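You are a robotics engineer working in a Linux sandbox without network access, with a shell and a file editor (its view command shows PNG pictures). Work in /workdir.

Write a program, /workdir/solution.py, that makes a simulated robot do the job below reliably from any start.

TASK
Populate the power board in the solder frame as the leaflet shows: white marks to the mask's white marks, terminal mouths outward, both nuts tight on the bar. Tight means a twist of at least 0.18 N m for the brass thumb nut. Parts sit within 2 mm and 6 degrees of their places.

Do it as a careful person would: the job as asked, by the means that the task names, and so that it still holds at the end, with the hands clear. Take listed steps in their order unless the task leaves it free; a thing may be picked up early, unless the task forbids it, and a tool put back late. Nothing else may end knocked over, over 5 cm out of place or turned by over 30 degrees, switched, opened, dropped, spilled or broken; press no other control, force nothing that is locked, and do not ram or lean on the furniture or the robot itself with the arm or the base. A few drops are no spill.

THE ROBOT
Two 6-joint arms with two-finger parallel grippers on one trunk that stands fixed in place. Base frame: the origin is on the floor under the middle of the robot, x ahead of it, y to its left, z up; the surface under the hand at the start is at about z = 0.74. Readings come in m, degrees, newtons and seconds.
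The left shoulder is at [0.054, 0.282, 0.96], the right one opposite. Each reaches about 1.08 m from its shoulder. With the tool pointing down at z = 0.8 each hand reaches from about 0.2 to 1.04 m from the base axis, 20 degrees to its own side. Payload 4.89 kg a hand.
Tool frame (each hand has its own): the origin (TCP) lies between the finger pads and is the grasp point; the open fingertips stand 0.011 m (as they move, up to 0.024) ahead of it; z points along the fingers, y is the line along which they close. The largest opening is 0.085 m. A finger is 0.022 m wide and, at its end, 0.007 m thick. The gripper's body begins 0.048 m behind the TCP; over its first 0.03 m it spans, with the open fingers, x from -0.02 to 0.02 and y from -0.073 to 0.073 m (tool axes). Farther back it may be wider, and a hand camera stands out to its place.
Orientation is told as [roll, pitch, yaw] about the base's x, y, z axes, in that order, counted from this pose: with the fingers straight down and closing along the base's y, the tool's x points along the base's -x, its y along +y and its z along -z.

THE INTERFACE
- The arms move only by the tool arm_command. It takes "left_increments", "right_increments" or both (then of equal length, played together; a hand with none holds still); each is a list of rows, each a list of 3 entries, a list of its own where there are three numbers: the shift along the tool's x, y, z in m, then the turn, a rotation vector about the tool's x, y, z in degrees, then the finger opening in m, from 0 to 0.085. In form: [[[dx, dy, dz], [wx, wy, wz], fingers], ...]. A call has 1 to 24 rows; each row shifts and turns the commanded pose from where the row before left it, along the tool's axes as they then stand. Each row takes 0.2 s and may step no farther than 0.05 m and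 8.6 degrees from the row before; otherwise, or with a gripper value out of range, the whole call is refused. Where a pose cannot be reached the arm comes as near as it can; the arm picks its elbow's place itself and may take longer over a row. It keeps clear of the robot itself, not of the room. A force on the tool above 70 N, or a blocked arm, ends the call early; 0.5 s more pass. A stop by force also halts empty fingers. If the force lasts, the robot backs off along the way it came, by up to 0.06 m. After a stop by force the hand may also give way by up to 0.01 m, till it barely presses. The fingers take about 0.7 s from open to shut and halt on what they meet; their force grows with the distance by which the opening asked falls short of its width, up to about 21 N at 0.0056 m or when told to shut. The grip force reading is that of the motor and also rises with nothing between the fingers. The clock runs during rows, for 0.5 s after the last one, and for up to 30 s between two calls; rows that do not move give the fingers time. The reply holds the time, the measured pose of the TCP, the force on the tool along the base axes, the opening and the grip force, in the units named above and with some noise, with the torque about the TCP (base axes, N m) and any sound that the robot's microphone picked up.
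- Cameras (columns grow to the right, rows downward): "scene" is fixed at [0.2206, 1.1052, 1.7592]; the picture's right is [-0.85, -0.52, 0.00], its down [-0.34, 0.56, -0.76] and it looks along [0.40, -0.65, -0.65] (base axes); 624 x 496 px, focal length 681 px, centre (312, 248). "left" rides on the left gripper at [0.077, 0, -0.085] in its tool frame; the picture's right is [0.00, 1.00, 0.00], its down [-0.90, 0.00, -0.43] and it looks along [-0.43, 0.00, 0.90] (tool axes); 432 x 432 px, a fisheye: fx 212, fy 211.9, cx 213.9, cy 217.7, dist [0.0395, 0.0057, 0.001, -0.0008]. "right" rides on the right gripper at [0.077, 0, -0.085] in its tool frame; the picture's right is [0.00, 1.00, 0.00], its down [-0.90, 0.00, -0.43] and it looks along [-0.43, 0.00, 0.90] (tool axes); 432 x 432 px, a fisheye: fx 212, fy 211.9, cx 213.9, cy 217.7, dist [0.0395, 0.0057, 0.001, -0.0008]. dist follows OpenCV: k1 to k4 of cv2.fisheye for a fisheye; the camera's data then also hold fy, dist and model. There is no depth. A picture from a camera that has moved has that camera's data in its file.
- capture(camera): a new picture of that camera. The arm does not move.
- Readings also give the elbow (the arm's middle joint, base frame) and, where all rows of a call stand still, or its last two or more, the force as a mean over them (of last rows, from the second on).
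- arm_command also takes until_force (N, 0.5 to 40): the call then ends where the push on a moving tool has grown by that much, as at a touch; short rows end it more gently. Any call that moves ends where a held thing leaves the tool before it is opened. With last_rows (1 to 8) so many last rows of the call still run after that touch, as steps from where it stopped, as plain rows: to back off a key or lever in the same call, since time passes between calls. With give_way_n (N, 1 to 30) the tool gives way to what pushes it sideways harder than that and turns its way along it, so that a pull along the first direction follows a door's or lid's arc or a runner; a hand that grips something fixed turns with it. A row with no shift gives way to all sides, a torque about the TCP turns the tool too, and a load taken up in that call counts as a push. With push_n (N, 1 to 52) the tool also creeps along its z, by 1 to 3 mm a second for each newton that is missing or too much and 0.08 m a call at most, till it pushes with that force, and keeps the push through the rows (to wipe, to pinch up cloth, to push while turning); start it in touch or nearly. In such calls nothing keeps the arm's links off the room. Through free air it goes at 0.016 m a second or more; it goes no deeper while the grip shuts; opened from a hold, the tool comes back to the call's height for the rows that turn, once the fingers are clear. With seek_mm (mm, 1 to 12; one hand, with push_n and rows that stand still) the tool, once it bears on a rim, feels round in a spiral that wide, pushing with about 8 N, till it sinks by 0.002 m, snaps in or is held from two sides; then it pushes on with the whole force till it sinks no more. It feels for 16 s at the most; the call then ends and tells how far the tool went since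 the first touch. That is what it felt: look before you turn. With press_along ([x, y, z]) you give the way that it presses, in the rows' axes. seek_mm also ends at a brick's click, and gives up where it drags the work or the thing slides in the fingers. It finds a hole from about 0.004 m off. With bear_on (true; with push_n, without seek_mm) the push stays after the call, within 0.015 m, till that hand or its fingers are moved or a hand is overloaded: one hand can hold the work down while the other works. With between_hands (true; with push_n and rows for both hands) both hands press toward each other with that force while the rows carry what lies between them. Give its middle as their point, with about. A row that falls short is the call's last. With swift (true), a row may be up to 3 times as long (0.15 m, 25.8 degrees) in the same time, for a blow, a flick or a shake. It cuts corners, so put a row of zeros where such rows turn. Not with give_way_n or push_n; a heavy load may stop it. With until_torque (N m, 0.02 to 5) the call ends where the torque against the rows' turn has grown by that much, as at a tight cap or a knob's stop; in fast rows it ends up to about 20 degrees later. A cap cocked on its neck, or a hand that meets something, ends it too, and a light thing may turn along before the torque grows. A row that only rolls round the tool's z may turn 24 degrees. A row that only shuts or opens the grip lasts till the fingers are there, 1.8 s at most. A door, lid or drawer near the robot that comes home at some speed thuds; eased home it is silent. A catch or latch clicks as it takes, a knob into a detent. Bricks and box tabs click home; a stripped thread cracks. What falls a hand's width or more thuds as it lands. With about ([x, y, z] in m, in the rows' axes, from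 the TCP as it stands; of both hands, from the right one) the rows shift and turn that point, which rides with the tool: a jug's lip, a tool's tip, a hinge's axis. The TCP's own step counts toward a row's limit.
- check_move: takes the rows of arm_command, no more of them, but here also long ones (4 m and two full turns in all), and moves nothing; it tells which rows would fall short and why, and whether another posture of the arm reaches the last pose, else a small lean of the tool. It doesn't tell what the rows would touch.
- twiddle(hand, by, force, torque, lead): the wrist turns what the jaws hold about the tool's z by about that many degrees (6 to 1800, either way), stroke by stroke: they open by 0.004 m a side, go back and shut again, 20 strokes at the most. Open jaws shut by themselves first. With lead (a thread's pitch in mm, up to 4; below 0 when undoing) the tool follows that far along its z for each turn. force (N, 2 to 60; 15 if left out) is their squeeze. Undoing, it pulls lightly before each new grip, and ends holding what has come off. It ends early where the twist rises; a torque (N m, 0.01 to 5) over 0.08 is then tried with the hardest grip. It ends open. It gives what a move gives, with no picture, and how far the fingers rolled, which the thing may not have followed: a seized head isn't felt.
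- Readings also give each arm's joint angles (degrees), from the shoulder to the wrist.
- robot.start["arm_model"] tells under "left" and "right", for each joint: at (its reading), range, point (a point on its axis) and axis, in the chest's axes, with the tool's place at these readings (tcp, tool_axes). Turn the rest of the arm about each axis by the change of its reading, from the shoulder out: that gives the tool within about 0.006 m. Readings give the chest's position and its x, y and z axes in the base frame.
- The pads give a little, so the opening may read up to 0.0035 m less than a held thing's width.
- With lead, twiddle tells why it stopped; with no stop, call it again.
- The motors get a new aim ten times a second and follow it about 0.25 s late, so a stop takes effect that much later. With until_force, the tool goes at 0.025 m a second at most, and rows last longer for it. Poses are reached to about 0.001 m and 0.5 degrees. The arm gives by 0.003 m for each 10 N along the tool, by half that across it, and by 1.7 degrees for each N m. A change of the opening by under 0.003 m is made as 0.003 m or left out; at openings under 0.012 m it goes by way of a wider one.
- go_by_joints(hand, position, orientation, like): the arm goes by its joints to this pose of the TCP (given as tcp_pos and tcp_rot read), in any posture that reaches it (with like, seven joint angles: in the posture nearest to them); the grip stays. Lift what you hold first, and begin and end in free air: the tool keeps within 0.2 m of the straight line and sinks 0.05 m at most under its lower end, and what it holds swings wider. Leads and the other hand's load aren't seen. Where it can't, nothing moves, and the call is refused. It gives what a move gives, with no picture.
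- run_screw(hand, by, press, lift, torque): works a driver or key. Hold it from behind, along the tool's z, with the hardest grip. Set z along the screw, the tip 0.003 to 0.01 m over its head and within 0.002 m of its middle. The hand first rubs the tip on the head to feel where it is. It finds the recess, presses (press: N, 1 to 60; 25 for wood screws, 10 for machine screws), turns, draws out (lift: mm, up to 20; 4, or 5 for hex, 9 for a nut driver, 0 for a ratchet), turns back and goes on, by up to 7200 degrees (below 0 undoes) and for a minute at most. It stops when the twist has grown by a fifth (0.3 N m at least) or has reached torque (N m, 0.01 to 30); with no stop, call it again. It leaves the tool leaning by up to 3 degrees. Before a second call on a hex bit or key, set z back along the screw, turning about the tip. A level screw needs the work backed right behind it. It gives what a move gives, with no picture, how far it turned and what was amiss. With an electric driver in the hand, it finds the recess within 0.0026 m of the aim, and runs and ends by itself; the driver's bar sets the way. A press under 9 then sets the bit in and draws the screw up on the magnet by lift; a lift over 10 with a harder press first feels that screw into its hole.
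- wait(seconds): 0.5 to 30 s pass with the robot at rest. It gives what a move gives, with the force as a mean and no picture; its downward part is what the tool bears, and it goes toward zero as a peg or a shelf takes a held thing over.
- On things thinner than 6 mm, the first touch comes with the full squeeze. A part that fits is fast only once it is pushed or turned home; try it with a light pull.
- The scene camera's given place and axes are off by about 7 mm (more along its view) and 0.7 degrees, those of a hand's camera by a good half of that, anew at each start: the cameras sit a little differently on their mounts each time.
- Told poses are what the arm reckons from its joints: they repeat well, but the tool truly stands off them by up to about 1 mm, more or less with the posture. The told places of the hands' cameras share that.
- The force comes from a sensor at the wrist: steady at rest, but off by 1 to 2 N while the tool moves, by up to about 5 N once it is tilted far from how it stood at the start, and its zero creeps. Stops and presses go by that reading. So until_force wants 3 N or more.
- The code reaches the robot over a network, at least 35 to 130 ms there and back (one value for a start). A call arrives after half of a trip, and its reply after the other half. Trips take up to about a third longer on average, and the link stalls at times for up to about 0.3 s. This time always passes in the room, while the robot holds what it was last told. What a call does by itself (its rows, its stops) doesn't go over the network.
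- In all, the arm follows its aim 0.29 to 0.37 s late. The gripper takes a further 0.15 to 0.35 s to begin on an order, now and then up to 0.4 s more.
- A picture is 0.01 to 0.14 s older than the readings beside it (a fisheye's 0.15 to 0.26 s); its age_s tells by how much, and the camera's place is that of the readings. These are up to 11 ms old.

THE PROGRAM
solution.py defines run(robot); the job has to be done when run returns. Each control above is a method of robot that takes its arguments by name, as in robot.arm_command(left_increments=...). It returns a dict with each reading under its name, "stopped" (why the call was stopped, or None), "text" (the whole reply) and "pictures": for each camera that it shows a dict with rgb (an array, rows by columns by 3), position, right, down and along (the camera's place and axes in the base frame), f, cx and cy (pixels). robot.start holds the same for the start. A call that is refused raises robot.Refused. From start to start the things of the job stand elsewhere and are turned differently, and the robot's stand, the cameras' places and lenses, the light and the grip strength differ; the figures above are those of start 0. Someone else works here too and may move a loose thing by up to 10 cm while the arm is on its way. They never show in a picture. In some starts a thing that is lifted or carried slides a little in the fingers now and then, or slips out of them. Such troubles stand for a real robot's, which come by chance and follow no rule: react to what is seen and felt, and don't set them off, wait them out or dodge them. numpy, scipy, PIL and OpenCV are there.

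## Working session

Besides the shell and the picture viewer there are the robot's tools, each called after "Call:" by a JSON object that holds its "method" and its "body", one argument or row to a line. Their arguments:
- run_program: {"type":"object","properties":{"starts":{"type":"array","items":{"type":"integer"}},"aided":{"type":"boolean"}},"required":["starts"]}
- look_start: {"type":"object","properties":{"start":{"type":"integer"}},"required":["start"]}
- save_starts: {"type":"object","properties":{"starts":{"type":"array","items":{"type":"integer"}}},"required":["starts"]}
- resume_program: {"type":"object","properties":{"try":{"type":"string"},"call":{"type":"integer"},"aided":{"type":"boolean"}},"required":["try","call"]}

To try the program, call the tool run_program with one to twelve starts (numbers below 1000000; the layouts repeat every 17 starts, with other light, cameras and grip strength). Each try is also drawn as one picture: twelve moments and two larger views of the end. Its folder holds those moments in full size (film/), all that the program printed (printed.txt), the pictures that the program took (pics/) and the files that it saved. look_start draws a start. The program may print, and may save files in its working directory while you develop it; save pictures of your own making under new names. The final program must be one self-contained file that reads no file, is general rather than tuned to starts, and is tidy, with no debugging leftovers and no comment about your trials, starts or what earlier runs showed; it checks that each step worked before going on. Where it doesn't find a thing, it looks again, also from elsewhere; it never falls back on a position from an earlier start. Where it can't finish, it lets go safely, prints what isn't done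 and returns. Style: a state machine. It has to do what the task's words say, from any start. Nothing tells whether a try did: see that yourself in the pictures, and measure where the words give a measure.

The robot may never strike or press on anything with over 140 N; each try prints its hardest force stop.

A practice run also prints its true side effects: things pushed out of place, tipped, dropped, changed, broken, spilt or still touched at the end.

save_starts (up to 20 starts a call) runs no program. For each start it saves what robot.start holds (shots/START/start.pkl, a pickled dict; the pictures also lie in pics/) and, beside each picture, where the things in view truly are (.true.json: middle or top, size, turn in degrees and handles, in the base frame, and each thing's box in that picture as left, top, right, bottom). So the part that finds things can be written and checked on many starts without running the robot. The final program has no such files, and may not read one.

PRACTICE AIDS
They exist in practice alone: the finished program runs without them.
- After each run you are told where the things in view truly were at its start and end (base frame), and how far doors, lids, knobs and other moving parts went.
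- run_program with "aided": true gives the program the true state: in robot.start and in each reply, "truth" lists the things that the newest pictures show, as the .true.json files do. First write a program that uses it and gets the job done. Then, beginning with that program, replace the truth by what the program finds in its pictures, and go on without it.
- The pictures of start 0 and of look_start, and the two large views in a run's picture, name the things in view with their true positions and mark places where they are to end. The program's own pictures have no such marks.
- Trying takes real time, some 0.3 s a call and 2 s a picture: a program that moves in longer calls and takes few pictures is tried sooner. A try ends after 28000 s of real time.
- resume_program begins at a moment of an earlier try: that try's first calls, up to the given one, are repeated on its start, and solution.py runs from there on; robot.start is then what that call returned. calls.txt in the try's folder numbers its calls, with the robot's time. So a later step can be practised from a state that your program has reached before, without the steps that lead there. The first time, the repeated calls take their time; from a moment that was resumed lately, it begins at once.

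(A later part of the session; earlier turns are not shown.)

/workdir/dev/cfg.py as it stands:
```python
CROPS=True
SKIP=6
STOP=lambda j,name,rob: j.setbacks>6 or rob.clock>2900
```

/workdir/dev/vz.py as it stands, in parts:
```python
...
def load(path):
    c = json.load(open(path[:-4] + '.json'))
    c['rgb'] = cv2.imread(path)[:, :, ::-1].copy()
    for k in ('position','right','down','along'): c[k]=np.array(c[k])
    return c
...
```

```bash
cd /workdir; cat src/a_geometry.py src/d_kinds.py
```

```text
import copy
from functools import lru_cache, partial
from itertools import product
from operator import itemgetter

import cv2
import numpy as np
from scipy.spatial import ConvexHull
from scipy.spatial.transform import Rotation

# ---------------------------------------------------------------- poses (4 x 4 matrices, metres)

MM = 0.001
X, Y, Z = np.eye(3)


def pose(rot=np.eye(3), at=(0, 0, 0)):
    T = np.eye(4)
    T[:3, :3], T[:3, 3] = rot, at
    return T


def shift(*at):
    return pose(at=np.ravel(at))


def turn(axis, degrees):
    return pose(cv2.Rodrigues(np.radians(degrees) * np.asarray(axis, float))[0])


def flat(x, y, z, yaw):
    return shift(x, y, z) @ turn(Z, yaw)


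def twist(v):
    """The pose given by a shift and a rotation vector."""
    return pose(cv2.Rodrigues(np.asarray(v[3:6], float))[0], v[:3])


def axes(y, z, at=(0, 0, 0)):
    return pose(np.array([np.cross(y, z), y, z], float).T, at)


def inv(T):
    return pose(T[:3, :3].T, -T[:3, :3].T @ T[:3, 3])


def put(T, points):
    return np.asarray(points, float) @ T[:3, :3].T + T[:3, 3]


def between(A, B, share):
    spin = cv2.Rodrigues(A[:3, :3].T @ B[:3, :3])[0].ravel()
    return pose(A[:3, :3] @ cv2.Rodrigues(spin * share)[0], A[:3, 3] + share * (B[:3, 3] - A[:3, 3]))


def raised(T, height):
    return shift(0, 0, height) @ T


def yaw_of(T):
    return np.degrees(np.arctan2(T[1, 0], T[0, 0]))


def angle_between(A, B):
    return np.degrees(np.arccos(np.clip((np.sum(A[:3, :3] * B[:3, :3]) - 1) / 2, -1, 1)))


def apart(A, B):
    return float(np.linalg.norm(A[:3, 3] - B[:3, 3]))


def unit(v):
    return v / np.maximum(np.linalg.norm(v, axis=-1, keepdims=True), 1e-12)


def wrap(degrees):
    return (degrees + 180) % 360 - 180


def around(degrees):
    """Level unit vectors at these angles."""
    a = np.radians(degrees)
    return np.stack([np.cos(a), np.sin(a), 0 * a], -1)



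# ---------------------------------------------------------------- what the things look like (sizes in mm)

LEAD = 4.5
WHITE, DARK = (1, 1, 1), (-1, -1, -1)
HALF_TURNS = [np.eye(4), turn(Z, 180), turn(X, 180), turn(Y, 180)]
BOX_RESTS = [np.eye(4), turn(X, 90), turn(Y, 90)]


def brick(width, depth, height, at=(0, 0, 0)):
    return block((-width / 2, width / 2), (-depth / 2, depth / 2), (-height / 2, height / 2)) + at


def slab(width, depth, z0, z1, at=(0, 0)):
    return brick(width, depth, z1 - z0, (*at, (z0 + z1) / 2))


class Cue:
    """A sign of how a thing is turned: some spots are lighter than others by about step (below 0: are not)."""

    def __init__(self, light, dark, normal, step=60.0, image="light", slack=-0.2):
        self.light, self.dark = np.array(light) * MM, np.array(dark) * MM
        self.normal, self.step, self.image, self.slack = np.array(normal, float), step, image, slack
        self.middle = self.light.mean(0)

    def judge(self, views, T):
        """For a stack of poses: near 1 where the sign shows, below 0 where it should show and does not."""
        total, weights = 0.0, 0.25
        for view in views:
            ray = view.eye - T[:, :3, :3] @ self.middle - T[:, :3, 3]
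            weight = np.clip(np.sum(unit(ray) * (T[:, :3, :3] @ self.normal), 1) + self.slack, 0, 0.5)
            weight *= np.minimum(0.16 / np.linalg.norm(ray, axis=1), 1.2) ** 2
            levels = []
            for spots in (self.light, self.dark):
                uv = view.project(spots @ T[:, :3, :3].transpose(0, 2, 1) + T[:, None, :3, 3])
                clear = view.clear(uv)
                weight = weight * np.clip(2 * clear.mean(1) - 1, 0, 1)
                levels.append(np.sum(view.read(view.map(self.image), uv) * clear, 1) / np.maximum(clear.sum(1), 1))
            rise = (levels[0] - levels[1]) / self.step
            total = total + weight * (np.clip(rise if self.step > 0 else 0.8 - abs(rise), -0.3, 1.3) - 0.3)
            weights = weights + weight
        return total / weights


class Stripe:
    """A white stripe on a round thing, about its -x: on a ring of spots it spans half degrees to either side."""

    STEP = 3
    TURNS = [flip @ turn(Z, angle) for flip in HALF_TURNS[::2] for angle in range(0, 360, 3)]

    def __init__(self, radius, heights, half, on_top=False):
        outward = around(np.arange(180.0, 540, self.STEP))[:, None]
        self.spots = (outward * radius + np.array(heights)[:, None] * Z) * MM
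        self.normals, self.half = outward * 0 + Z if on_top else outward, round(half / self.STEP)

    def judge(self, views, T):
        """Like a cue's, for a pose in all TURNS."""
        return np.concatenate([self.votes(views, base) for base in T[::len(self.spots)]])

    def votes(self, views, T):
        def ahead(values, steps):
            return np.array([np.roll(values, -k) for k in steps])

        spots, total, weights = put(T, self.spots), 0.0, 0.25
        for view in views:
            uv, ray = view.project(spots), view.eye - spots
            clear = view.clear(uv)
            light = np.sum(view.read(view.map("light"), uv) * clear, 1) / np.maximum(clear.sum(1), 1)
            seen = np.mean(clear * np.clip(np.sum(unit(ray) * (self.normals @ T[:3, :3].T), 2) - 0.45, 0, 0.4), 1)
            seen *= min(0.16 / np.linalg.norm(ray.mean((0, 1))), 1.2) ** 2
            for side in (1, -1):
                within, beyond = (side * (self.half + way * np.arange(1, 5)) for way in (-1, 1))
                rise = np.log(ahead(light, within).mean(0) + 15) - np.log(ahead(light, beyond).mean(0) + 15)
                weight = ahead(seen, np.r_[within[:2], beyond[:2]]).min(0) * (ahead(seen, [within[3], beyond[3]]).min(0) > 0)
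                total, weights = total + weight * (np.clip(rise / 1.1, -0.3, 1.8) - 0.3), weights + weight
            dark = ahead(seen * np.clip((70 - light) / 30, 0, 1), range(2 - self.half, self.half - 1)).mean(0)
            total, weights = total - 2 * dark, weights + dark
        return total / weights


class Border:
    """A straight border of white print: its ends, the way out of the white, and its face's normal."""

    def __init__(self, start, end, outward, normal):
        self.points, self.outward, self.normal = np.linspace(start, end, 16) * MM, outward, normal
        self.slack, self.steepest = ((-1, -0.5, 0, 0.5, 1), 0.3) if normal[2] else ((0,), 0.5)

    def contrast(self, view, T):
        """For a stack of poses: from 0 to 1, how sharply the picture steps from white to dark along the border."""
        def pixels(step):
            return view.project((self.points + step * self.outward) @ T[:, :3, :3].transpose(0, 2, 1) + T[:, None, :3, 3])

        uv, light = pixels(0.0), view.map("light")
        along = unit(uv[:, -1:] - uv[:, :1])
        out = along[..., ::-1] * [1, -1]
        out = out * np.sign(np.sum(out * (pixels(MM) - uv), -1, keepdims=True))
        ray = unit(view.eye - T[:, :3, :3] @ self.points.mean(0) - T[:, :3, 3])
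        seen = view.clear(uv) * np.clip((np.sum(ray * (T[:, :3, :3] @ self.normal), 1) - self.steepest) * 12, 0, 1)[:, None]
        deep = view.read(light, pixels(-1.8 * MM))
        rises = [np.minimum(view.read(light, uv + (k - 0.8) * out), 1.3 * deep) - view.read(light, uv + (k + 0.8) * out)
                 for k in self.slack]
        return np.max([np.mean(seen * np.sqrt(np.clip(rise - 8, 0, 150) / 150), 1) for rise in rises], 0)


def lead_cue(leads, bottom):
    on = np.array([[x, y, bottom - z] for x, y in leads for z in (2.0, 2.8, 3.6)])
    return Cue(on, np.vstack([on + 3.5 * X, on - 3.5 * X]), -Z, 25.0, "ridge", 0.25)


def band_cue(width, depth, top):
    across = np.linspace(-0.35, 0.35, 5) * depth
    return Cue(block(np.array([2.2, 3.8]) - width / 2, across, [top]),
               block([7.6 - width / 2, width / 2 - 1.8], across, [top]), Z, 0.7, "shade")


class Kind:
    """A sort of thing.

    solids: its convex pieces, with their shades; edges: what shows in a picture;
    colour: its colour names; pale: those of its print and its glints;
    turns: the turns that keep its outline, told apart by the cues; rests: how it may lie on a table;
    borders: the print that tells a round thing's turn more finely;
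    faces: for each closing direction of a grip, the solid that the pads bear on (ends: the same for top and leads);
    alike: the turns about its upright axis that make no difference.
    """

    def __init__(self, name, colour, solids, edges=None, cues=(), turns=HALF_TURNS[:2], rests=BOX_RESTS[:1],
                 faces=(), leads=(), borders=(), pale="", alike=(0,), shades=None):
        self.name, self.colour, self.cues, self.rests = name, colour, cues, rests
        self.printed = " ".join([colour] + [word + "?" for word in pale.split()])
        self.shades = shades or [colour.split()[0]] * len(solids)
        self.solids = [solid * MM for solid in solids]
        self.edges, self.borders = edges or [Body(solid) for solid in solids], list(borders)
        self.turns, self.alike, self.leads = np.array(turns), alike, leads
        self.faces = [(around(angle), solid * MM) for angle, solid in faces]
        corners = np.vstack(self.solids)
        self.bottom, self.top = corners[:, 2].min(), corners[:, 2].max()
        tips = [[x * MM, y * MM, self.bottom - LEAD * MM] for x, y in leads]
        self.corners = np.vstack([corners] + tips)
        self.radius = np.linalg.norm(self.corners[:, :2], axis=1).max()
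        self.round = len(faces) > 2
        self.ends = [(Z, self.corners)] if tips and cues else []


def box_part(name, colour, size, leads, cues, turns=HALF_TURNS, **more):
    body = brick(*size)
    return Kind(name, colour, [body], [Body(brick(*(np.array(size) - 0.4)))], cues + [lead_cue(leads, -size[2] / 2)],
                turns, BOX_RESTS, [(0, body), (90, body)], leads, **more)


def can_part(name, colour, diameter, height, pitch):
    r, h = diameter / 2, height / 2
    body, leads = drum(r, -h, h, 48), [(-pitch, 0), (pitch, 0)]
    cues = [Stripe(r, np.linspace(6.5 - h, h - 2.5, 9), 30), Stripe(0.78 * r, [h], 42, True), lead_cue(leads, -h)]
    borders = [Border(around(180.0 + 30 * s) * r + (6 - h) * Z, around(180.0 + 30 * s) * r + (h - 2) * Z,
                      around(180.0 + 120 * s), around(180.0 + 30 * s)) for s in (1, -1)]
    borders.append(Border((-0.58 * r, -0.6 * r, h), (-0.58 * r, 0.6 * r, h), X, Z))
    return Kind(name, colour, [body], [Body(drum(r - 0.15, 0.1 - h, h - 0.1, 48))], cues, Stripe.TURNS, BOX_RESTS[:2],
                [(angle, body) for angle in range(0, 180, 15)], leads, borders, pale="white black")


def choke_part():
    base = slab(26, 17, -15.25, -6.25)
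    ring = np.vstack([around(np.arange(0, 360, 12))[:, [0, 2, 1]] * (7.8 + 4.7 * np.cos(a)) + [0, 4.7 * np.sin(a), 2.75]
                      for a in np.radians(np.arange(-90, 91, 30))])
    disc = drum(12.5, -5, 5)[:, [0, 2, 1]] + [0, 0, 2.75]
    rests = [np.eye(4), turn(X, 102), turn(X, -102), turn(Y, 90), turn(Y, -90)]
    return Kind("choke", "black coil", [base, disc], [Body(base), Body(ring)], turns=HALF_TURNS[:1],
                rests=rests, faces=[(0, base), (90, disc)], leads=block((-8, 8), (-5, 5), [0])[:, :2],
                pale="orange green", alike=(0, 180))


def terminal_part():
    poles = np.array([-7.5, 0, 7.5])
    cues = [Cue(block(poles, (-1.6, 1.6), [11]), np.vstack([block(poles, (-4.8, 4.8), [11]),
                block((-3.75, 3.75), (-2.6, 2.6), [11])]), Z, 0.25, "shade")]
    cues += [Cue(block(poles, [7.5 * side], (-4, 8)), block(poles, [7.5 * side], (2, 3.5)), side * Y, -0.5 * side, "shade")
             for side in (1, -1)]
    return box_part("terminal", "grey", (24, 15, 22), [(x, 2.5) for x in poles], cues,
                    [turn(Y, a) @ T for a in (0, 90) for T in HALF_TURNS])


def nut_part():
    head = drum(13, -5, 5)
    cues = [Cue(drum(4.6, z, z, 4), [[0, 0, z]], np.sign(z) * Z, 1.0, "brass") for z in (5, -11)]
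    return Kind("nut", "brass", [head, drum(6, -11, -5)], [Body(drum(12.8, -5, 5))], cues, HALF_TURNS[::2],
                [turn(X, angle) for angle in (0, 180, 90, 55)], [(angle, head) for angle in range(0, 180, 30)],
                alike=range(0, 360, 30))


BIG = can_part("large capacitor", "black", 25, 35, 5)
PURPLE = can_part("purple capacitor", "purple", 18, 27, 3.75)
CHOKE, TERMINAL, NUT = choke_part(), terminal_part(), nut_part()
RELAY = box_part("relay", "black", (29, 14, 22), block((-10.6, 4, 10.5), (-3.8, 3.8), [0])[:, :2],
                 [band_cue(29, 14, 11)], pale="white")
TRANSFORMER = box_part("transformer", "blue", (33, 28, 27), [(-10, -10), (-10, 10), (7, -10), (7, 10)],
                       [band_cue(33, 28, 13.5)], [turn(X, a) @ T for a in (0, 90) for T in HALF_TURNS], pale="white")
FILM = box_part("film capacitor", "red", (27, 12, 22), [(-11, 0), (11, 0)],
                [Cue(block(range(-8, 9, 2), [6 * s], (1.5, 2.8)), block(range(-8, 9, 2), [6 * s], (-1.5, -2.8)),
                     s * Y, 35.0) for s in (1, -1)], pale="pink white", alike=(0, 180))
PARTS = {CHOKE: 1, BIG: 2, FILM: 2, TRANSFORMER: 1, PURPLE: 2, TERMINAL: 2, RELAY: 2, NUT: 2}

# The frame's axes: x along its length, y away from the posts, z up from the table.
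LEDGE, BOARD_TOP, PLATE_TOP, MASK_TOP, SHOULDER, BAR_TOP, STUD_TOP = 8.4, 10.0, 13.0, 18.0, 37.3, 47.3, 59.0
PITCH, THREAD = 1.0 * MM, 6.2 * MM
POSTS = [(-128, -44), (128, -44)]
PINS = [(-107.6, 36), (107.6, 36)]
HEAT_SINK = (0, 44)

# The leaflet's step, the part, the middle of its window, and the turn that brings mark to mark or mouth outward.
WINDOWS = [(4, CHOKE, (43, 43), 0), (4, BIG, (-43, 43), 90), (4, BIG, (-80, 43), 90),
           (5, FILM, (80, 43), 0), (5, FILM, (-30, 0), 90), (5, TRANSFORMER, (-70, 0), 0),
           (6, PURPLE, (38, 0), 180), (6, PURPLE, (76, 0), 90),
           (7, TERMINAL, (-75, -44), 0), (7, TERMINAL, (75, -44), 0), (7, RELAY, (-26, -44), 0), (7, RELAY, (26, -44), 0)]


def window_outline(kind, at, yaw):
    width, depth = np.ptp(kind.solids[0][:, :2], axis=0) / MM + 0.6
    return circle(width, at) if kind.round else oblong(*((depth, width) if yaw % 180 else (width, depth)), at)


def frame_kind():
    posts = [drum(7.5, PLATE_TOP, SHOULDER, 24, at) for at in POSTS]
    solids = [slab(46, 148, 0, PLATE_TOP, (119 * s, 0)) for s in (1, -1)]
    solids += [slab(284, 14, 0, PLATE_TOP, (0, 67 * s)) for s in (1, -1)]
    solids += [slab(284, 10, 0, 19, (0, 79 * s)) for s in (1, -1)] + posts
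    solids += [drum(2.6, SHOULDER, STUD_TOP, 8, at) for at in POSTS] + [drum(2, PLATE_TOP, 25, 8, at) for at in PINS]
    edges = [Rim(oblong(192, 120), [(0, 3), (0, 8)], DARK, hole=True)]
    edges += [Rim(oblong(284, 10, (0, 79 * s)), [(0, 19)], WHITE) for s in (1, -1)] + [Body(post) for post in posts]
    label = np.arange(-28, 29, 4)
    cues = [Cue(block(label, [79], [19]), block(label, [-79], [19]), Z),
            Cue(block((-128, 128), (-47, -41), [SHOULDER]), block((-128, 128), (47, 41), [SHOULDER]), Z)]
    return Kind("frame", "slate", solids, edges, cues, shades=["black grey"] * 12)


def board_kind():
    sink = slab(34, 20, 1.6, 33.6, HEAT_SINK)
    spots = block((-12, -6, 0, 6, 12), (40, 44, 48), [12])
    return Kind("board", "green", [slab(200, 128, 0, 1.6), sink],
                [Rim(oblong(200, 128), [(0, 1.6), (0, 0)], None), Body(sink, DARK, 1.5)],
                [Cue(spots * [1, -1, 1], spots, Z, 30.0)], faces=[(0, sink), (90, sink)], shades=["green", "black grey"])


def mask_kind():
    knob = drum(10, 15, 35)
    edges = [Rim(oblong(230, 136), [(0, 5), (0, 0)], (1, 0, -1)), Body(knob, DARK, 1.2)]
    edges += [Rim(window_outline(*window[1:]), [(0, 2.6), (0, 0)], (1, 0, -1), hole=True) for window in WINDOWS]
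    label = block(np.arange(-22, 23, 4), (-64.5, -59.5), [5])
    return Kind("mask", "orange", [slab(230, 136, 0, 5), knob], edges, [Cue(label, label * [1, -1, 1], Z)],
                faces=[(angle, knob) for angle in range(0, 180, 15)], shades=["orange", "black"])


def bar_kind():
    body = slab(274, 16, 0, 10)
    return Kind("bar", "blue", [body, slab(170, 12, -4, 0)], [Body(body, step=1.5)], turns=HALF_TURNS[:1],
                faces=[(90, slab(40, 16, 0, 10))], alike=(0, 180))


FRAME, BOARD, MASK, BAR = frame_kind(), board_kind(), mask_kind(), bar_kind()
FOAM = Kind("foam", "pink", [slab(178, 116, 0, 11)], [Rim(oblong(170, 108), [(0, 11)], (0, -1, 0))],
            turns=HALF_TURNS[:1])
LEAFLET_WIDTH, LEAFLET_HEIGHT, LEAFLET_RUN = 427, 260, 150
```

```bash
cd /workdir; cat dev/harness.py dev/base.py; cat src/b_robot_model.py
```

```text
# dev harness: records replies, logs states, snapshots the job. MODE in /workdir/dev/cfg.py
import io, os, builtins, traceback, zlib
exec(open('/workdir/dev/base.py').read())
CFG={}; exec(open('/workdir/dev/cfg.py').read(),CFG)
KINDS={k.name:k for k in list(PARTS)+list(LARGE)}
CLS=dict(Job=Job,Arm=Arm,World=World,Thing=Thing,Step=Step,Grips=Grips,View=View)
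def _mk(n): return CLS[n].__new__(CLS[n])
class Pk(pickle.Pickler):
    def persistent_id(s,o):
        if isinstance(o,Kind): return ('kind',o.name)
        if isinstance(o,Rec): return ('robot',)
        if isinstance(o,type) and o.__name__ in CLS: return ('cls',o.__name__)
        if o is _mk: return ('mk',)
    def reducer_override(s,o):
        if type(o).__name__ in CLS and not isinstance(o,type): return _mk,(type(o).__name__,),o.__dict__
        return NotImplemented
def dumps(o): b=io.BytesIO(); Pk(b).dump(o); return zlib.compress(b.getvalue(),1)
def loads(b,robot):
    u=pickle.Unpickler(io.BytesIO(zlib.decompress(b))); u.persistent_load=lambda p: KINDS[p[1]] if p[0]=='kind' else robot if p[0]=='robot' else _mk if p[0]=='mk' else CLS[p[1]]
    return u.load()
class Stop(BaseException): pass
class Refused_(Exception): pass
class Rec:
    def __init__(s,robot,n=0,replay=None):
        s.r,s.n,s.replay=robot,n,replay; s.clock=(robot.start['clock'] if robot else 0); s.truth={}
        s.start=robot.start if robot else replay[0][2]; s.Refused=robot.Refused if robot else Refused_
        s.f=open('calls.pkl','wb') if robot else None
        if robot: s.keep('start',{},s.start)
    def keep(s,name,kw,r):
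        r=dict(r); r['pictures']={k:dict(p,rgb=cv2.imencode('.png',np.ascontiguousarray(p['rgb']))[1]) for k,p in (r.get('pictures') or {}).items() if name=='capture'}
        pickle.dump((s.n,name,kw,r),s.f); s.f.flush()
    def call(s,name,kw):
        if s.replay:
            if s.n+1 not in s.replay or s.replay[s.n+1][0]!=name: raise Stop('diverged at %d'%(s.n+1))
            s.n+=1; r=dict(s.replay[s.n][2]); r['pictures']={k:dict(p,rgb=cv2.imdecode(p['rgb'],1)) for k,p in r['pictures'].items()}
        else:
            r=getattr(s.r,name)(**kw); s.n+=1; s.keep(name,kw,r)
        s.clock=r.get('clock',s.clock); s.last=r
        if name=='capture' and r.get('truth'): s.truth=r['truth']
        side=[k[:-11] for k in kw if k.endswith('_increments')]
        snd=[l for l in r['text'].split('\n') if 'sound' in l.lower() or 'hear' in l.lower() or 'microph' in l.lower()]
        if side and (r['stopped'] or snd): log('    #%d %s %s F%s %s %s'%(s.n,side[0],{k:v for k,v in kw.items() if 'incr' not in k and k!='press_along'},r[side[0]+'_contact_force'],(r['stopped'] or '')[:170].replace('stopped in ',''),snd or ''))
        return r
    def __getattr__(s,name):
        if name.startswith('__'): raise AttributeError(name)
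        return lambda **kw: s.call(name,kw)
LOG=[None]; _print=builtins.print
def log(*a): _print(*a,file=LOG[0],flush=True)
print=log
def mm(v): return (np.array(v)*1000).round(1)
def six(T): return np.r_[T[:3,3]*1000,np.degrees(cv2.Rodrigues(T[:3,:3])[0].ravel())].round(1)
def tilt(T): return round(float(np.degrees(np.arccos(np.clip(abs(T[2,2]),0,1)))))
def show(t): return '%s@%s z%s x%s m%.2f s%.1f'%(t.kind.name,mm(t.at).round(),t.T[:3,2].round(2),t.T[:3,0].round(2),t.merit,t.sureness)
CROPS=[]
def hook(cls,name,after):
    f=getattr(cls,name)
    def g(self,*a,**k):
        pre=copy.copy(getattr(a[0],'T',None)) if a and isinstance(a[0],Thing) else copy.copy(getattr(self,'grip',None))
        r=f(self,*a,**k); after(self,a,r,pre); return r
    setattr(cls,name,g)
def crop(views,T,kind,text,tools=None):
    if CFG.get('CROPS'):
        for i,v in enumerate(views):
            P=T if tools is None else tools[i]
            CROPS.append(zoom(v,P[:3,3],.065 if kind in PARTS else .3,CFG.get('SIZE',200),[(P,kind.edges+kind.borders)],put(P,[[-.008,0,kind.top]]),True,text))
def h_grip(a,args,r,pre):
    d=a.grip@inv(pre); log('    fit_grip',a.side,len(args[0]),'share %.2f'%r[0],'move',mm(a.grip[:3,3]-pre[:3,3]),six(d)[3:],'off',mm(r[1]),'gap',mm(a.gap))
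    crop(args[0],None,a.held.kind,'grip #%d %.2f'%(a.robot.n,r[0]),[v.tool@a.grip if v.arm is a else shift(r[1])@a.held.T for v in args[0]])
hook(Arm,'fit_grip',h_grip)
hook(Arm,'feel',lambda a,args,r,pre: log('    feel short %.1f'%(r*1000),*args[1:]))
hook(Arm,'shut',lambda a,args,r,pre: log('    shut',r,'gap',mm(a.gap),'width',mm(args[1]),'F',a.force))
hook(World,'confirm',lambda w,a,r,pre:(log('    confirm',r,mm(a[0].at-pre[:3,3])),crop([a[1]],a[0].T,a[0].kind,'confirm %s'%r)))
hook(World,'misplacement',lambda w,a,r,pre:(log('    sits',len(a[2]),r and '%.1fmm %.1fdeg'%(r[0]*1000,r[1]),six(a[0].T@inv(w.frame.T@a[1]))[3:],mm(a[0].at-(w.frame.T@a[1])[:3,3]),'s%.2f'%a[0].sureness),crop(a[2],a[0].T,a[0].kind,'sits')))
def h_truth(w,a,r,pre):
    tr=ROB[0].truth if ROB[0] else None
    if tr and a[0].kind in PARTS:
        t=min(tr,key=lambda t:np.linalg.norm(np.array(t['centre'])[:2]-a[0].at[:2])); g=w.frame.T@a[1]
        log('    TRUE',t['name'],mm(np.array(t['centre'])-g[:3,3]),'yaw-goal %.1f'%wrap(t['yaw']-yaw_of(g)),'tilt',t['tilt'])
ROB=[None]
hook(World,'misplacement',h_truth)
hook(World,'fit_large',lambda w,a,r,pre: log('    fit_large',a[0].kind.name,len(a[1]),'%.2f'%r,mm(a[0].at-pre[:3,3]),'yaw %.2f'%wrap(yaw_of(a[0].T)-yaw_of(pre))))
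hook(World,'identify',lambda w,a,r,pre:(log('    identify',a[0],mm(a[1][:2]),r and show(r)),r and a[3]==FINE and crop(views_of(a[1],a[2]),r.T,r.kind,'id %.2f s%.1f'%(r.merit,r.sureness))))
hook(Job,'seat',lambda j,a,r,pre: log('    seat',r,'off',mm((j.arm.T-a[0])[:3,3]),'F',j.arm.force,'tilt',tilt(j.arm.T)))
hook(Job,'plan',lambda j,a,r,pre: r=='pick' and log('    plan',j.arm.side,'tilt',tilt(j.thing.T@j.grip.tools[0]),'w',mm(j.grip.widths),'merit',j.grip.merits.round(2),'spot',None if j.spot is None else mm(j.spot[:3,3])))
hook(Job,'calibrate',lambda j,a,r,pre: log('    mounts',*[(six(x.mount),x.cast) for x in j.arms.values()],'leaflet',mm(j.world.leaflet[:3,3]),'station',j.station,*['\n      '+show(t) for t in j.world.things if t.kind in LARGE]))
STATES='calibrate survey find_frame choose look plan pick look_again carry inspect hand_over put_in check straighten put_aside set_down take_nut tighten find_dropped recover finish'.split()+CFG.get('MORE',[])
SNAP=[None]; COUNT={}
def wrap_state(name):
    f=getattr(Job,name)
    def g(j):
        rob=j.arms['left'].robot; COUNT[name]=COUNT.get(name,0)+1
        if SNAP[0]: pickle.dump((rob.n,name,dumps(j)),SNAP[0]); SNAP[0].flush()
        ROB[0]=rob
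        if CFG.get('STOP') and CFG['STOP'](j,name,rob): raise Stop('stop rule')
        if CFG.get('SKIP') and name in('choose','look','look_again') and j.todo and j.step.tries>CFG['SKIP'] and not any(a.held for a in j.arms.values()):
            log('STOP SKIPPED',j.step.kind.name)
            if j.step.kind in LARGE: raise Stop('stuck')
            j.todo.pop(0); j.surveys=1; return 'choose'
        log('#%d t%.0f %s %s%s'%(rob.n,rob.clock,name.upper(),j.thing.kind.name if j.thing and name!='choose' else j.todo and j.step.kind.name,' (aside)'*j.aside))
        return f(j)
    setattr(Job,name,g)
for _n in STATES: wrap_state(_n)
def stream(p):
    f=open(p,'rb')
    while True:
        try: yield pickle.load(f)
        except EOFError: return
def snapshot(rundir,n,robot,state=None):
    return loads([b for k,s,b in stream(f'/workdir/runs/{rundir}/snaps.pkl') if k==n and state in(None,s)][0],robot)
def drive(j):
    try: j.run()
    except Stop as e: log('STOP',e)
    except Exception: log(traceback.format_exc()); _print(traceback.format_exc()[-700:])
def run(robot):
    LOG[0]=open('log.txt','w'); SNAP[0]=open('snaps.pkl','wb'); t0=time.time(); c0=time.process_time()
    if robot.start['clock']>0.5:
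        d,n,*s=CFG['RESUME']; rec=Rec(robot,n); j=snapshot(d,n,rec,*s)
        if CFG.get('TWEAK'): CFG['TWEAK'](j,globals())
    else: rec=Rec(robot); j=Job(rec)
    drive(j)
    if CROPS: pickle.dump([cv2.imencode('.png',c)[1] for c in CROPS],open('crops.pkl','wb'))
    _print('left',[s.kind.name for s in j.todo],'setbacks',j.setbacks,{k:v for k,v in COUNT.items() if k in('survey','find_frame','look_again','inspect','hand_over','put_aside','find_dropped','straighten','set_down')},'real %.0f cpu %.0f'%(time.time()-t0,time.process_time()-c0))
def replay(rundir,n=0,state=None):
    calls={k:(name,kw,r) for k,name,kw,r in stream(f'/workdir/runs/{rundir}/calls.pkl')}; calls[0]=calls[min(calls)]
    rec=Rec(None,n,calls); return snapshot(rundir,n,rec,state)
_sp=Arm.spin
def _spin(a,poses,slowly=False,**o):
    M=a.torque[2]; r=_sp(a,poses,slowly,**o)
    if a.opening==0: log('    spin',len(poses),o.get('until_torque'),'stop' if r else '-','gap',mm(a.gap),'F',a.force,'Mz %.2f'%(a.torque[2]-M),'z %.1f'%(a.T[2,3]*1000),'tilt',tilt(a.T))
    return r
Arm.spin=_spin
Grips.rake=0.0
import glob, pickle, sys, json, time
for _f in sorted(glob.glob('/workdir/src/[a-y]_*.py')): exec(compile(open(_f).read(), _f, 'exec'))
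np.set_printoptions(precision=3,suppress=True,linewidth=170)
def save(p, im): cv2.imwrite(p, np.ascontiguousarray(np.clip(im,0,255).astype(np.uint8)[:, :, ::-1]))
def tile(ims, n):
    ims=[np.clip(i,0,255).astype(np.uint8) for i in ims]
    h=max(i.shape[0] for i in ims); w=max(i.shape[1] for i in ims)
    ims=[np.pad(i,((0,h-i.shape[0]),(0,w-i.shape[1]),(0,0))) for i in ims]
    while len(ims)%n: ims.append(np.zeros_like(ims[0]))
    return np.vstack([np.hstack(ims[i:i+n]) for i in range(0,len(ims),n)])
def ortho(v,T,w,h,res):
    u,vv=np.meshgrid((np.arange(w)-(w-1)/2)*res,-(np.arange(h)-(h-1)/2)*res)
    return v.read(v.rgb,v.project(put(T,np.stack([u,vv,0*u],-1))),cv2.INTER_CUBIC)
def zoom(v,at,size=0.06,n=300,things=(),marks=(),free=False,text=None):
    """virtual pinhole crop; things = [(T,pieces)]"""
    at=np.array(at,float); a=unit(at-v.eye); up=Z if abs(a[2])<0.97 else X
    ex=unit(np.cross(a,up)); ey=np.cross(a,ex); res=size/n
    u,w=np.meshgrid((np.arange(n)-(n-1)/2)*res,(np.arange(n)-(n-1)/2)*res)
    uv=v.project(at+u[...,None]*ex+w[...,None]*ey); im=v.read(v.rgb,uv,cv2.INTER_CUBIC)
    if free: im[~v.clear(uv)]=im[~v.clear(uv)]*0.7+[0,0,70]
    im=np.clip(im,0,255).astype(np.uint8).copy(); D=np.linalg.norm(at-v.eye)
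    def px(P): q=P-v.eye; return np.c_[q@ex,q@ey]/(q@a)[:,None]*D/res+(n-1)/2
    for T,pcs in things:
        for p in pcs:
            for q in px(put(T,p.edges(put(inv(T),v.eye))[0])): cv2.circle(im,(int(q[0]*8),int(q[1]*8)),5,(0,255,0),-1,cv2.LINE_AA,3)
    if len(marks):
        for q in px(np.array(marks)): cv2.circle(im,(int(q[0]*8),int(q[1]*8)),16,(255,0,255),1,cv2.LINE_AA,3)
    if text: cv2.putText(im,text,(3,12),0,0.4,(255,255,0),1,cv2.LINE_AA)
    return im
def own(c,he,gap=0.085,margin=2):
    v=View(c,he); tool=v.told@inv(pose(LENS_AXES,LENS))
    return v.without([put(tool,p) for p in gripper_pieces(gap)[:11]],margin)
Border.edges=lambda s,eye:(s.points[:16*(unit(eye-s.points[8])@s.normal>.2)],)

# ---------------------------------------------------------------- the arms and the grippers

SIDES = ("left", "right")
TABLE = 0.74
HAND_DOWN = np.diag([-1.0, 1.0, -1.0])
LENS = np.array([0.077, 0.0, -0.085])
LENS_AXES = np.array([[0, 1, 0], [-0.9027, 0, -0.4302], [-0.4302, 0, 0.9027]]).T
HIP = np.array([0.06, 0.42, 0.96])
UPPER_ARM, FOREARM, ARM_OFFSET, WRIST_LINK, TOOL_LENGTH = 0.425, 0.392, 0.134, 0.1, 0.242
WRIST_RADIUS, WIDEST = 0.06, 0.085


def tool_pose(position, rpy):
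    return pose(Rotation.from_euler("xyz", rpy, degrees=True).as_matrix() @ HAND_DOWN, position)


def posture(side, T):
    """Inverse kinematics for a stack of tool poses: the joints that matter, the reach to spare and the
    height of the wrist's underside."""
    mirror = np.array([1, 1 if side == "left" else -1, 1])
    x, z = T[..., :3, 0] * mirror, T[..., :3, 2] * mirror
    centre = T[..., :3, 3] * mirror - TOOL_LENGTH * z - HIP
    radius = np.maximum(np.hypot(centre[..., 0], centre[..., 1]), ARM_OFFSET)
    heading = np.degrees(np.arctan2(centre[..., 1], centre[..., 0]) + np.arcsin(ARM_OFFSET / radius))
    out, across = around(heading), around(heading + 90)
    link = unit(np.cross(z, across))
    wrist = centre - WRIST_LINK * link
    far, high = np.sum(wrist * out, -1), wrist[..., 2]
    stretch = np.hypot(far, high)
    return dict(spare=np.minimum(UPPER_ARM + FOREARM - stretch, stretch - 0.25),
                swing=np.degrees(np.arcsin(np.clip(np.sum(z * across, -1), -1, 1))),
                nod=np.degrees(np.arctan2(link[..., 2], np.sum(link * out, -1))),
                roll=np.degrees(np.arctan2(np.sum(x * np.cross(z, link), -1), -np.sum(x * link, -1))),
                underside=np.minimum(high, centre[..., 2]) + HIP[2] - WRIST_RADIUS,
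                centre=(centre + HIP) * mirror, across=across * mirror)


def reaches(side, T, spare=0.006):
    q = posture(side, T)
    return ((q["spare"] > spare) & (q["underside"] > TABLE + 0.04)
            & (abs(q["swing"]) < 72) & (abs(q["nod"]) < 80) & (abs(q["roll"]) < 166))


def tip_reach(gap):
    """How far the fingertips stand ahead of the TCP at this opening."""
    return np.sqrt(0.0571 ** 2 - (gap / 2 - 0.0055) ** 2) - 0.0325


def block(xs, ys, zs):
    return np.array([[x, y, z] for x in xs for y in ys for z in zs], float)


def drum(radius, z0, z1, sides=32, at=(0, 0)):
    ring = around(np.arange(sides) * 360 / sides) * radius + [*at, 0]
    return np.vstack([ring + z0 * Z, ring + z1 * Z])


def gripper_pieces(gap):
    """The gripper as convex pieces (their corners in the tool frame); the two pads come first."""
    h, tip = gap / 2 / MM, tip_reach(gap) / MM
    knuckle = -68 - 20 * (gap / WIDEST) ** 1.3
    finger = [
        block((-11, 11), (h, h + 7), (tip - 38, tip)),
        np.vstack([block((-8, 8), (h + 6, h + 11.5), [tip - 5.5]), block((-9, 9), (h + 6, h + 14.5), (tip - 15, tip - 38))]),
        np.vstack([block((-10, 10), (h + 6, h + 14.5), [tip - 29]),
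                   block((-13.5, 13.5), (h + 1, h + 31), (tip - 47, tip - 56))]),
        np.vstack([block((-18, 18), (h + 1.5, h + 14), (tip - 39, tip - 50)), block((-20, 20), (7, 20), (-72, -84))]),
        np.vstack([block((-12, 12), (h + 19, h + 31), (tip - 46, tip - 56)),
                   block((-12, 12), (30, 69), (knuckle - 7, knuckle + 6))])]
    pieces = [piece * [1, sign, 1] for piece in finger for sign in (1, -1)]
    pieces += [np.vstack([block((-17, 17), (-22, 22), [-51]), block((-20, 20), (-42, 42), (-82, -100))]),
               drum(39, -290, -97, 12),
               block((-58, -30), (-20, 20), (-140, -88)),
               block((-17, 17), (-17, 17), (-36, -2)) @ LENS_AXES.T + LENS / MM,
               np.vstack([block([36], (-8, 8), (-132, -118)), block([85], (-8, 8), (-108, -94))])]
    return [piece * MM for piece in pieces]
```

```bash
cd /workdir; (dev/vis.py look 'cap|trans|choke|relay|term|nut' 023_start7 023_start8 023_start9 023_start10 023_start11 > /tmp/reg1.txt 2>&1 &) ; sleep 1; cat dev/vis.py | head -60; ls shots
```

```text
# loose replay of vision states: vis.py 'states' 'kinds regex' RUN...   (motion is taken from the record)
import sys,re
exec(open('/workdir/dev/harness.py').read()); LOG[0]=io.StringIO(); CFG.pop('STOP',0); CFG['CROPS']=True
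NAMES={'transformer':TRANSFORMER,'large':BIG,'choke':CHOKE,'film':FILM,'purple':PURPLE,'relay':RELAY,'terminal':TERMINAL,'nut':NUT}
def truth(S):
    TR={}
    for f in glob.glob(f'/workdir/shots/{S%17}/pics/*.true.json'):
        for t in json.load(open(f))['things']:
            for n,k in NAMES.items():
                if n in t['name']: TR[tuple(t['centre'])]=(k,np.array(t['centre']),t['tilt'])
    return list(TR.values())
_look=Arm.look
def look(a):
    rob=a.robot; arms={a.side:a,a.partner.side:a.partner}
    while True:
        if rob.n+1 not in rob.replay or rob.n+1>END[0]: raise Stop('end')
        name,kw,r=rob.replay[rob.n+1]
        if name=='capture': return _look(arms[kw['camera']])
        rob.n+=1
        for s in arms:
            if s+'_increments' in kw: arms[s].note(r); arms[s].aim=arms[s].T
END=[0]
def loose():
    Arm.look=look; Arm.travel=lambda *a,**k:None; Arm.park=lambda a:None
    global choose_gazes
    def pictures(j,target,distance,count,sides=SIDES,facing=None):
        vs=[j.arms['left'].look() for _ in range(count)]; return vs
    Job.pictures=pictures
def snaps(rd):
    calls={k:(name,kw,r) for k,name,kw,r in stream(f'/workdir/runs/{rd}/calls.pkl')}; calls[0]=calls[min(calls)]
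    S=list(stream(f'/workdir/runs/{rd}/snaps.pkl'))
    for i,(k,s,b) in enumerate(S):
        END[0]=S[i+1][0] if i+1<len(S) else 1e9
        yield k,s,(lambda: loads(b,Rec(None,k,calls)))
def middle(t): return put(t.T,[0,0,(t.kind.corners[:,2].min()+t.kind.top)/2])
if __name__=='__main__':
  loose(); RES=[]
  hook(World,'identify',lambda w,a,r,pre: RES.append((a,r)))
  for rd in sys.argv[3:]:
    TR=truth(int(rd.split('start')[1]))
    for k,s,get in snaps(rd):
        if s not in sys.argv[1].split(','): continue
        j=get(); RES.clear(); n0=len(CROPS)
        if s=='look' and not re.search(sys.argv[2],j.thing.kind.name): continue
        try: nxt=getattr(j,s)()
        except (Stop,Setback) as e: nxt=str(e)
        out=[]
        for a,r in RES:
            near=min(TR,key=lambda t:np.linalg.norm((t[1]-a[1])[:2])); d=np.linalg.norm((near[1]-a[1])[:2])
            if r is None:
                if d<.02: out.append(f'MISS-{near[0].name[:5]}')
                continue
            e=(middle(r)-near[1])*1000
            bad=near[0] is not r.kind or np.linalg.norm(e)>3
            if s=='look' or bad: out.append('%s%s m%.2f s%.1f%s'%(r.kind.name[:5],'' if a[3]==FINE else '~',r.merit,min(r.sureness,2),(' new' if d>.03 else ' WRONG-'+near[0].name[:5] if near[0] is not r.kind else ' ERR%s'%e.round()) if bad else ''))
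        if s!='look': out.append('missing '+','.join(t[0].name[:5] for t in TR if all(np.linalg.norm((t[1]-x.at)[:2])>.015 for x in j.world.things if x.kind in PARTS))+' n=%d'%len(j.world.loose_parts()))
        _print(rd[2:].replace('start',''),k,s,'->',nxt,'|',' | '.join(out))
  if CROPS: save('/workdir/v/a.png',tile(CROPS[:48],8))
0
1
10
11
12
13
14
15
16
2
4
5
6
7
8
9
```

```bash
cd /workdir; python3 - <<'P'
import json,glob
for S in (4,7,11,16):
    T={}
    for f in glob.glob(f'shots/{S}/pics/*.true.json'):
        for t in json.load(open(f))['things']: T[tuple(t['centre'])]=t
    print('---',S)
    for t in T.values():
        if t['centre'][2]>0.7 and t['name'] not in('table',): print('  ',t['name'][:34].ljust(34),[round(c,3) for c in t['centre']],[round(c,3) for c in t['size']],t['yaw'],t['tilt'])
P
```

```text
--- 4
   solder frame                       [0.895, 0.15, 0.769] [0.284, 0.168, 0.059] -90.0 0
   blue transformer                   [1.045, 0.265, 0.756] [0.033, 0.028, 0.032] 60.0 0
   large black capacitor              [1.021, 0.341, 0.752] [0.025, 0.025, 0.04] 162.0 90
   large black capacitor              [0.678, -0.159, 0.753] [0.025, 0.025, 0.04] 24.0 90
   upright copper choke               [0.854, -0.178, 0.757] [0.026, 0.017, 0.035] -78.0 0
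   red film capacitor                 [0.857, -0.064, 0.746] [0.027, 0.012, 0.026] -127.0 90
   red film capacitor                 [0.654, 0.375, 0.746] [0.027, 0.012, 0.026] -160.0 90
   purple capacitor                   [1.03, -0.005, 0.749] [0.018, 0.018, 0.032] -6.0 90
   purple capacitor                   [0.678, 0.097, 0.749] [0.018, 0.018, 0.032] -52.0 90
   black relay                        [0.698, 0.287, 0.753] [0.029, 0.014, 0.026] 91.0 0
   black relay                        [0.797, -0.224, 0.76] [0.029, 0.014, 0.026] 158.0 1
   grey terminal block                [0.662, 0.441, 0.747] [0.024, 0.015, 0.026] 17.0 90
   grey terminal block                [0.659, -0.071, 0.747] [0.024, 0.015, 0.026] -41.0 90
   bare power board                   [0.969, 0.483, 0.757] [0.2, 0.128, 0.034] -74.0 0
   brown placement mask               [0.994, -0.165, 0.757] [0.23, 0.136, 0.035] -118.0 0
   blue hold-down bar                 [0.767, 0.177, 0.747] [0.274, 0.016, 0.014] -90.0 0
--- 7
   solder frame                       [0.872, 0.061, 0.769] [0.284, 0.168, 0.059] -86.0 0
   blue transformer                   [0.608, 0.38, 0.756] [0.033, 0.028, 0.032] 166.0 0
   large black capacitor              [0.632, 0.254, 0.752] [0.025, 0.025, 0.04] 17.0 90
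   large black capacitor              [0.639, -0.089, 0.753] [0.025, 0.025, 0.04] 13.0 90
   upright copper choke               [0.627, -0.237, 0.748] [0.026, 0.017, 0.035] 130.0 100
   red film capacitor                 [0.598, -0.282, 0.746] [0.027, 0.012, 0.026] 136.0 90
   red film capacitor                 [0.649, 0.215, 0.746] [0.027, 0.012, 0.026] 24.0 90
   purple capacitor                   [0.684, -0.273, 0.763] [0.018, 0.018, 0.032] -120.0 0
   purple capacitor                   [0.731, 0.514, 0.749] [0.018, 0.018, 0.032] -43.0 90
   black relay                        [0.633, 0.175, 0.753] [0.029, 0.014, 0.026] 28.0 0
   black relay                        [0.674, 0.024, 0.753] [0.029, 0.014, 0.026] -137.0 0
   grey terminal block                [0.941, 0.274, 0.747] [0.024, 0.015, 0.026] -178.0 90
   grey terminal block                [0.709, -0.404, 0.747] [0.024, 0.015, 0.026] 36.0 90
   bare power board                   [0.925, 0.434, 0.757] [0.2, 0.128, 0.034] 128.0 0
   brown placement mask               [0.929, -0.362, 0.757] [0.23, 0.136, 0.035] -164.0 0
   blue hold-down bar                 [0.738, 0.084, 0.747] [0.274, 0.016, 0.014] -97.0 0
--- 11
   solder frame                       [0.895, 0.186, 0.769] [0.284, 0.168, 0.059] 87.0 0
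   blue transformer                   [0.771, 0.534, 0.763] [0.033, 0.028, 0.032] 83.0 0
   large black capacitor              [0.633, 0.43, 0.752] [0.025, 0.025, 0.04] 87.0 90
   large black capacitor              [0.65, 0.029, 0.753] [0.025, 0.025, 0.04] 23.0 90
   upright copper choke               [0.666, -0.253, 0.753] [0.026, 0.017, 0.035] 54.0 93
   red film capacitor                 [0.614, -0.201, 0.746] [0.027, 0.012, 0.026] -52.0 90
   red film capacitor                 [0.768, 0.157, 0.746] [0.027, 0.012, 0.026] 163.0 90
   purple capacitor                   [0.729, -0.278, 0.749] [0.018, 0.018, 0.032] -50.0 90
   purple capacitor                   [0.654, 0.59, 0.749] [0.018, 0.018, 0.032] -55.0 90
   black relay                        [0.626, 0.512, 0.753] [0.029, 0.014, 0.026] 13.0 0
   black relay                        [0.863, -0.027, 0.753] [0.029, 0.014, 0.026] 108.0 0
   grey terminal block                [0.622, 0.348, 0.747] [0.024, 0.015, 0.026] -11.0 90
   grey terminal block                [0.754, 0.035, 0.747] [0.024, 0.015, 0.026] -136.0 90
   bare power board                   [0.941, 0.547, 0.757] [0.2, 0.128, 0.034] 8.0 0
   brown placement mask               [0.93, -0.272, 0.757] [0.23, 0.136, 0.035] -123.0 0
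   blue hold-down bar                 [0.71, 0.15, 0.747] [0.274, 0.016, 0.014] -90.0 0
--- 16
   solder frame                       [0.84, -0.027, 0.769] [0.284, 0.168, 0.059] -93.0 0
   blue transformer                   [0.823, 0.463, 0.756] [0.033, 0.028, 0.032] -160.0 0
   large black capacitor              [0.813, 0.335, 0.752] [0.025, 0.025, 0.04] -90.0 90
   large black capacitor              [0.747, -0.423, 0.753] [0.025, 0.025, 0.04] 20.0 90
   upright copper choke               [0.688, -0.196, 0.765] [0.026, 0.017, 0.035] -69.0 1
   red film capacitor                 [0.669, -0.422, 0.746] [0.027, 0.012, 0.026] 97.0 90
   red film capacitor                 [0.731, 0.411, 0.746] [0.027, 0.012, 0.026] -19.0 90
   purple capacitor                   [0.973, -0.191, 0.749] [0.018, 0.018, 0.032] 88.0 90
   purple capacitor                   [0.71, 0.16, 0.749] [0.018, 0.018, 0.032] -19.0 90
   black relay                        [0.756, 0.5, 0.753] [0.029, 0.014, 0.026] -47.0 0
   black relay                        [0.617, -0.295, 0.753] [0.029, 0.014, 0.026] 137.0 0
   grey terminal block                [0.633, -0.041, 0.747] [0.024, 0.015, 0.026] 79.0 90
   grey terminal block                [0.778, -0.461, 0.747] [0.024, 0.015, 0.026] 43.0 90
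   bare power board                   [1.012, 0.329, 0.757] [0.2, 0.128, 0.034] 6.0 0
   brown placement mask               [0.94, -0.361, 0.757] [0.23, 0.136, 0.035] 169.0 0
   blue hold-down bar                 [0.69, -0.029, 0.747] [0.274, 0.016, 0.014] 91.0 0
```

```bash
cd /workdir; grep -n "PICK transformer" -A14 runs/023_start11/log.txt | cut -c1-200 | head -60; cat dev/t18.py
```

```text
292:#409 t871 PICK transformer
293-    confirm True [0.6 2.3 0.2]
294-    feel short 0.5
295-    shut True gap 28.1 width 28.0 F [0.  0.3 0.6]
296-    fit_grip left 1 share 0.70 move [ 3.  -0.2  1.1] [-0.1  3.4 -0.3] off [0. 0. 0.] gap 28.1
297-#417 t889 CARRY transformer
298-#417 t889 HAND_OVER transformer
299-    #420 right {} F[1.3, 1.6, -0.5]  ['heard: thud']
300-    fit_grip left 2 share 0.44 move [0. 0. 0.] [0. 0. 0.] off [0.2 0.1 0.2] gap 28.1
301-#424 t907 INSPECT transformer
302-    fit_grip left 2 share 0.68 move [3.4 0.2 1.6] [ 0.4 -8.6  0.2] off [ 0.2 -0.2  0.8] gap 28.1
303-#432 t926 CARRY transformer
304-#432 t926 HAND_OVER transformer
305-    fit_grip left 2 share 0.71 move [-0. -0. -0.] [168.8  -0.5  62.4] off [-0.6 -0.1  1.1] gap 28.1
306-#439 t941 CARRY transformer
--
324:#472 t1013 PICK transformer
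325-    confirm True [-0.3  0.1 -0.3]
326-    feel short -0.4
327-    shut True gap 33.2 width 33.0 F [-0.2  0.   0.1]
328-    fit_grip left 1 share 0.97 move [-0.2 -0.  -0.1] [-0.5 -2.7  0.6] off [0. 0. 0.] gap 33.2
329-#480 t1032 CARRY transformer
330-#480 t1032 PUT_IN transformer
331-    fit_grip left 1 share 0.97 move [0.1 0.  0.1] [-0.   0.2  0. ] off [0. 0. 0.] gap 33.2
332-    fit_large mask 1 0.90 [-0.2 -0.7  1.1] yaw 0.05
333-    #484 left {'until_force': 4.0} F[1.5, 1.2, -1.7] row 16 (left hand): the force on the tool changed by as much as was asked; the commanded pose now lies on the row's line, as far along as the t
334-    feel short 5.0
335-    feel short 4.5 8.0
336-    #486 left {'push_n': 8, 'seek_mm': 3} F[-1.9, 0.3, 2.1] row 3 (left hand): it sank and bears again, or is held from two sides; the commanded pose is now the measured one 
337-    seat True off [ 2.8  1.1 -0.6] F [-1.9  0.3  2.1] tilt 4
338-#488 t1057 CHECK transformer
import pickle,sys,numpy as np
np.set_printoptions(precision=2,suppress=True,linewidth=170)
def stream(p):
    f=open(p,'rb')
    while True:
        try: yield pickle.load(f)
        except EOFError: return
rd,a,b=sys.argv[1],int(sys.argv[2]),int(sys.argv[3])
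for k,name,kw,r in stream(f'runs/{rd}/calls.pkl'):
    if a<=k<=b:
        for s in ('left','right'):
            if s+'_increments' in kw:
                print(k,len(kw[s+'_increments']),'g%.0f'%(1000*kw[s+'_increments'][-1][2]),np.array(r[s+'_tcp_pos'])*1000,np.array(r[s+'_tcp_rot']),'F',np.array(r[s+'_contact_force']),'M',np.array(r[s+'_wrist_torque']),'%.1f'%(1000*r[s+'_finger_gap']),'S'*bool(r['stopped']))
```

```bash
cd /workdir; python3 dev/t18.py 023_start11 409 424; for r in 023_start4 023_start7 023_start11; do grep -m3 "foam@" runs/$r/log.txt | cut -c1-90; done; grep -n "PICK relay" -A8 runs/023_start4/log.txt | cut -c1-160 | head -50; grep -n "PICK purple" -A8 runs/023_start7/log.txt | cut -c1-160 | head -40
```

```text
410 24 g40 [774.8 566.5 815.4] [-1.  14.5 82.4] F [-1.  -0.2  0.5] M [ 0.06 -0.13  0.08] 40.4 
411 2 g40 [774.8 566.6 815.5] [-1.  14.5 82.3] F [-1.1  0.1  0.6] M [ 0.02 -0.16  0.07] 40.4 
413 1 g40 [775.4 565.7 804. ] [-0.5 14.2 81.9] F [-0.9 -0.1  0.5] M [ 0.06 -0.12  0.07] 40.4 
414 11 g40 [774.2 559.2 777.4] [-0.8 13.8 81.4] F [-0.3 -0.2  0.7] M [ 0.06 -0.06  0.05] 40.4 
415 2 g0 [773.9 559.  776.7] [-0.8 14.2 81.4] F [0.  0.3 0.6] M [-0.1  -0.21  0.51] 28.1 
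416 7 g0 [774.2 559.2 841.5] [-1.3 13.8 81.5] F [-2.   0.4 -1. ] M [ 0.18  0.26 -0.46] 28.1 
418 18 g0 [694.7  12.3 847.1] [-20.1  29.6  14.1] F [-0.9  0.7 -1. ] M [ 0.28 -0.31 -0.24] 28.1 
420 21 g41 [591.1 -82.8 889.9] [-65.    5.2 142.4] F [ 1.3  1.6 -0.5] M [-0.07 -0.02 -0.05] 40.8 
421 4 g41 [626.8 -41.9 866.1] [-65.    5.1 142.4] F [ 1.4  2.  -0.2] M [-0.13 -0.01 -0.08] 40.8 
423 5 g41 [586.2 -89.9 895.6] [-65.    5.2 142.4] F [ 1.7  2.2 -0.2] M [-0.13  0.04 -0.07] 40.8 
424 21 g41 [ 551.1 -479.8 1001.7] [-0.4  0.1  0.1] F [ 0.1  0.5 -0.8] M [-0.07  0.   -0.03] 40.8 
      foam@[770. 439. 741.] z[-0. -0.  1.] x[0. 1. 0.] m1.00 s0.0 
      foam@[ 769. -139.  740.] z[0. 0. 1.] x[-0.05  1.    0.  ] m1.00 s0.0 
      foam@[720. 340. 741.] z[ 0. -0.  1.] x[-0.01  1.    0.  ] m1.00 s0.0 
      foam@[ 723. -229.  741.] z[0. 0. 1.] x[ 0.04  1.   -0.  ] m1.00 s0.0 
      foam@[ 728. -133.  742.] z[-0.   -0.01  1.  ] x[-0.11  0.99  0.01] m1.00 s0.0 
      foam@[720. 445. 740.] z[-0. -0.  1.] x[0.1 1.  0. ] m1.00 s0.0 
322:#447 t976 PICK purple capacitor
323-    confirm True [ 0.8 -0.3 -0.1]
324-    feel short -0.2
325-    shut True gap 18.0 width 18.0 F [-0.6 -0.1  1.5]
326-    fit_grip left 1 share 0.88 move [-0. -0. -0.] [ 0. -0. -0.] off [0. 0. 0.] gap 18.0
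327-#455 t990 CARRY purple capacitor
328-#455 t990 HAND_OVER purple capacitor
329-    fit_grip left 2 share 0.61 move [-0.2 -0.1 -0.1] [-1.3 -2.  -2.7] off [ 0.3 -0.1  0.2] gap 18.0
330-    #462 right {'until_force': 3.5} F[-0.9, -3.6, -2.3] row 3 (right hand): the force on the tool changed by as much as was asked; the commanded pose now li
```

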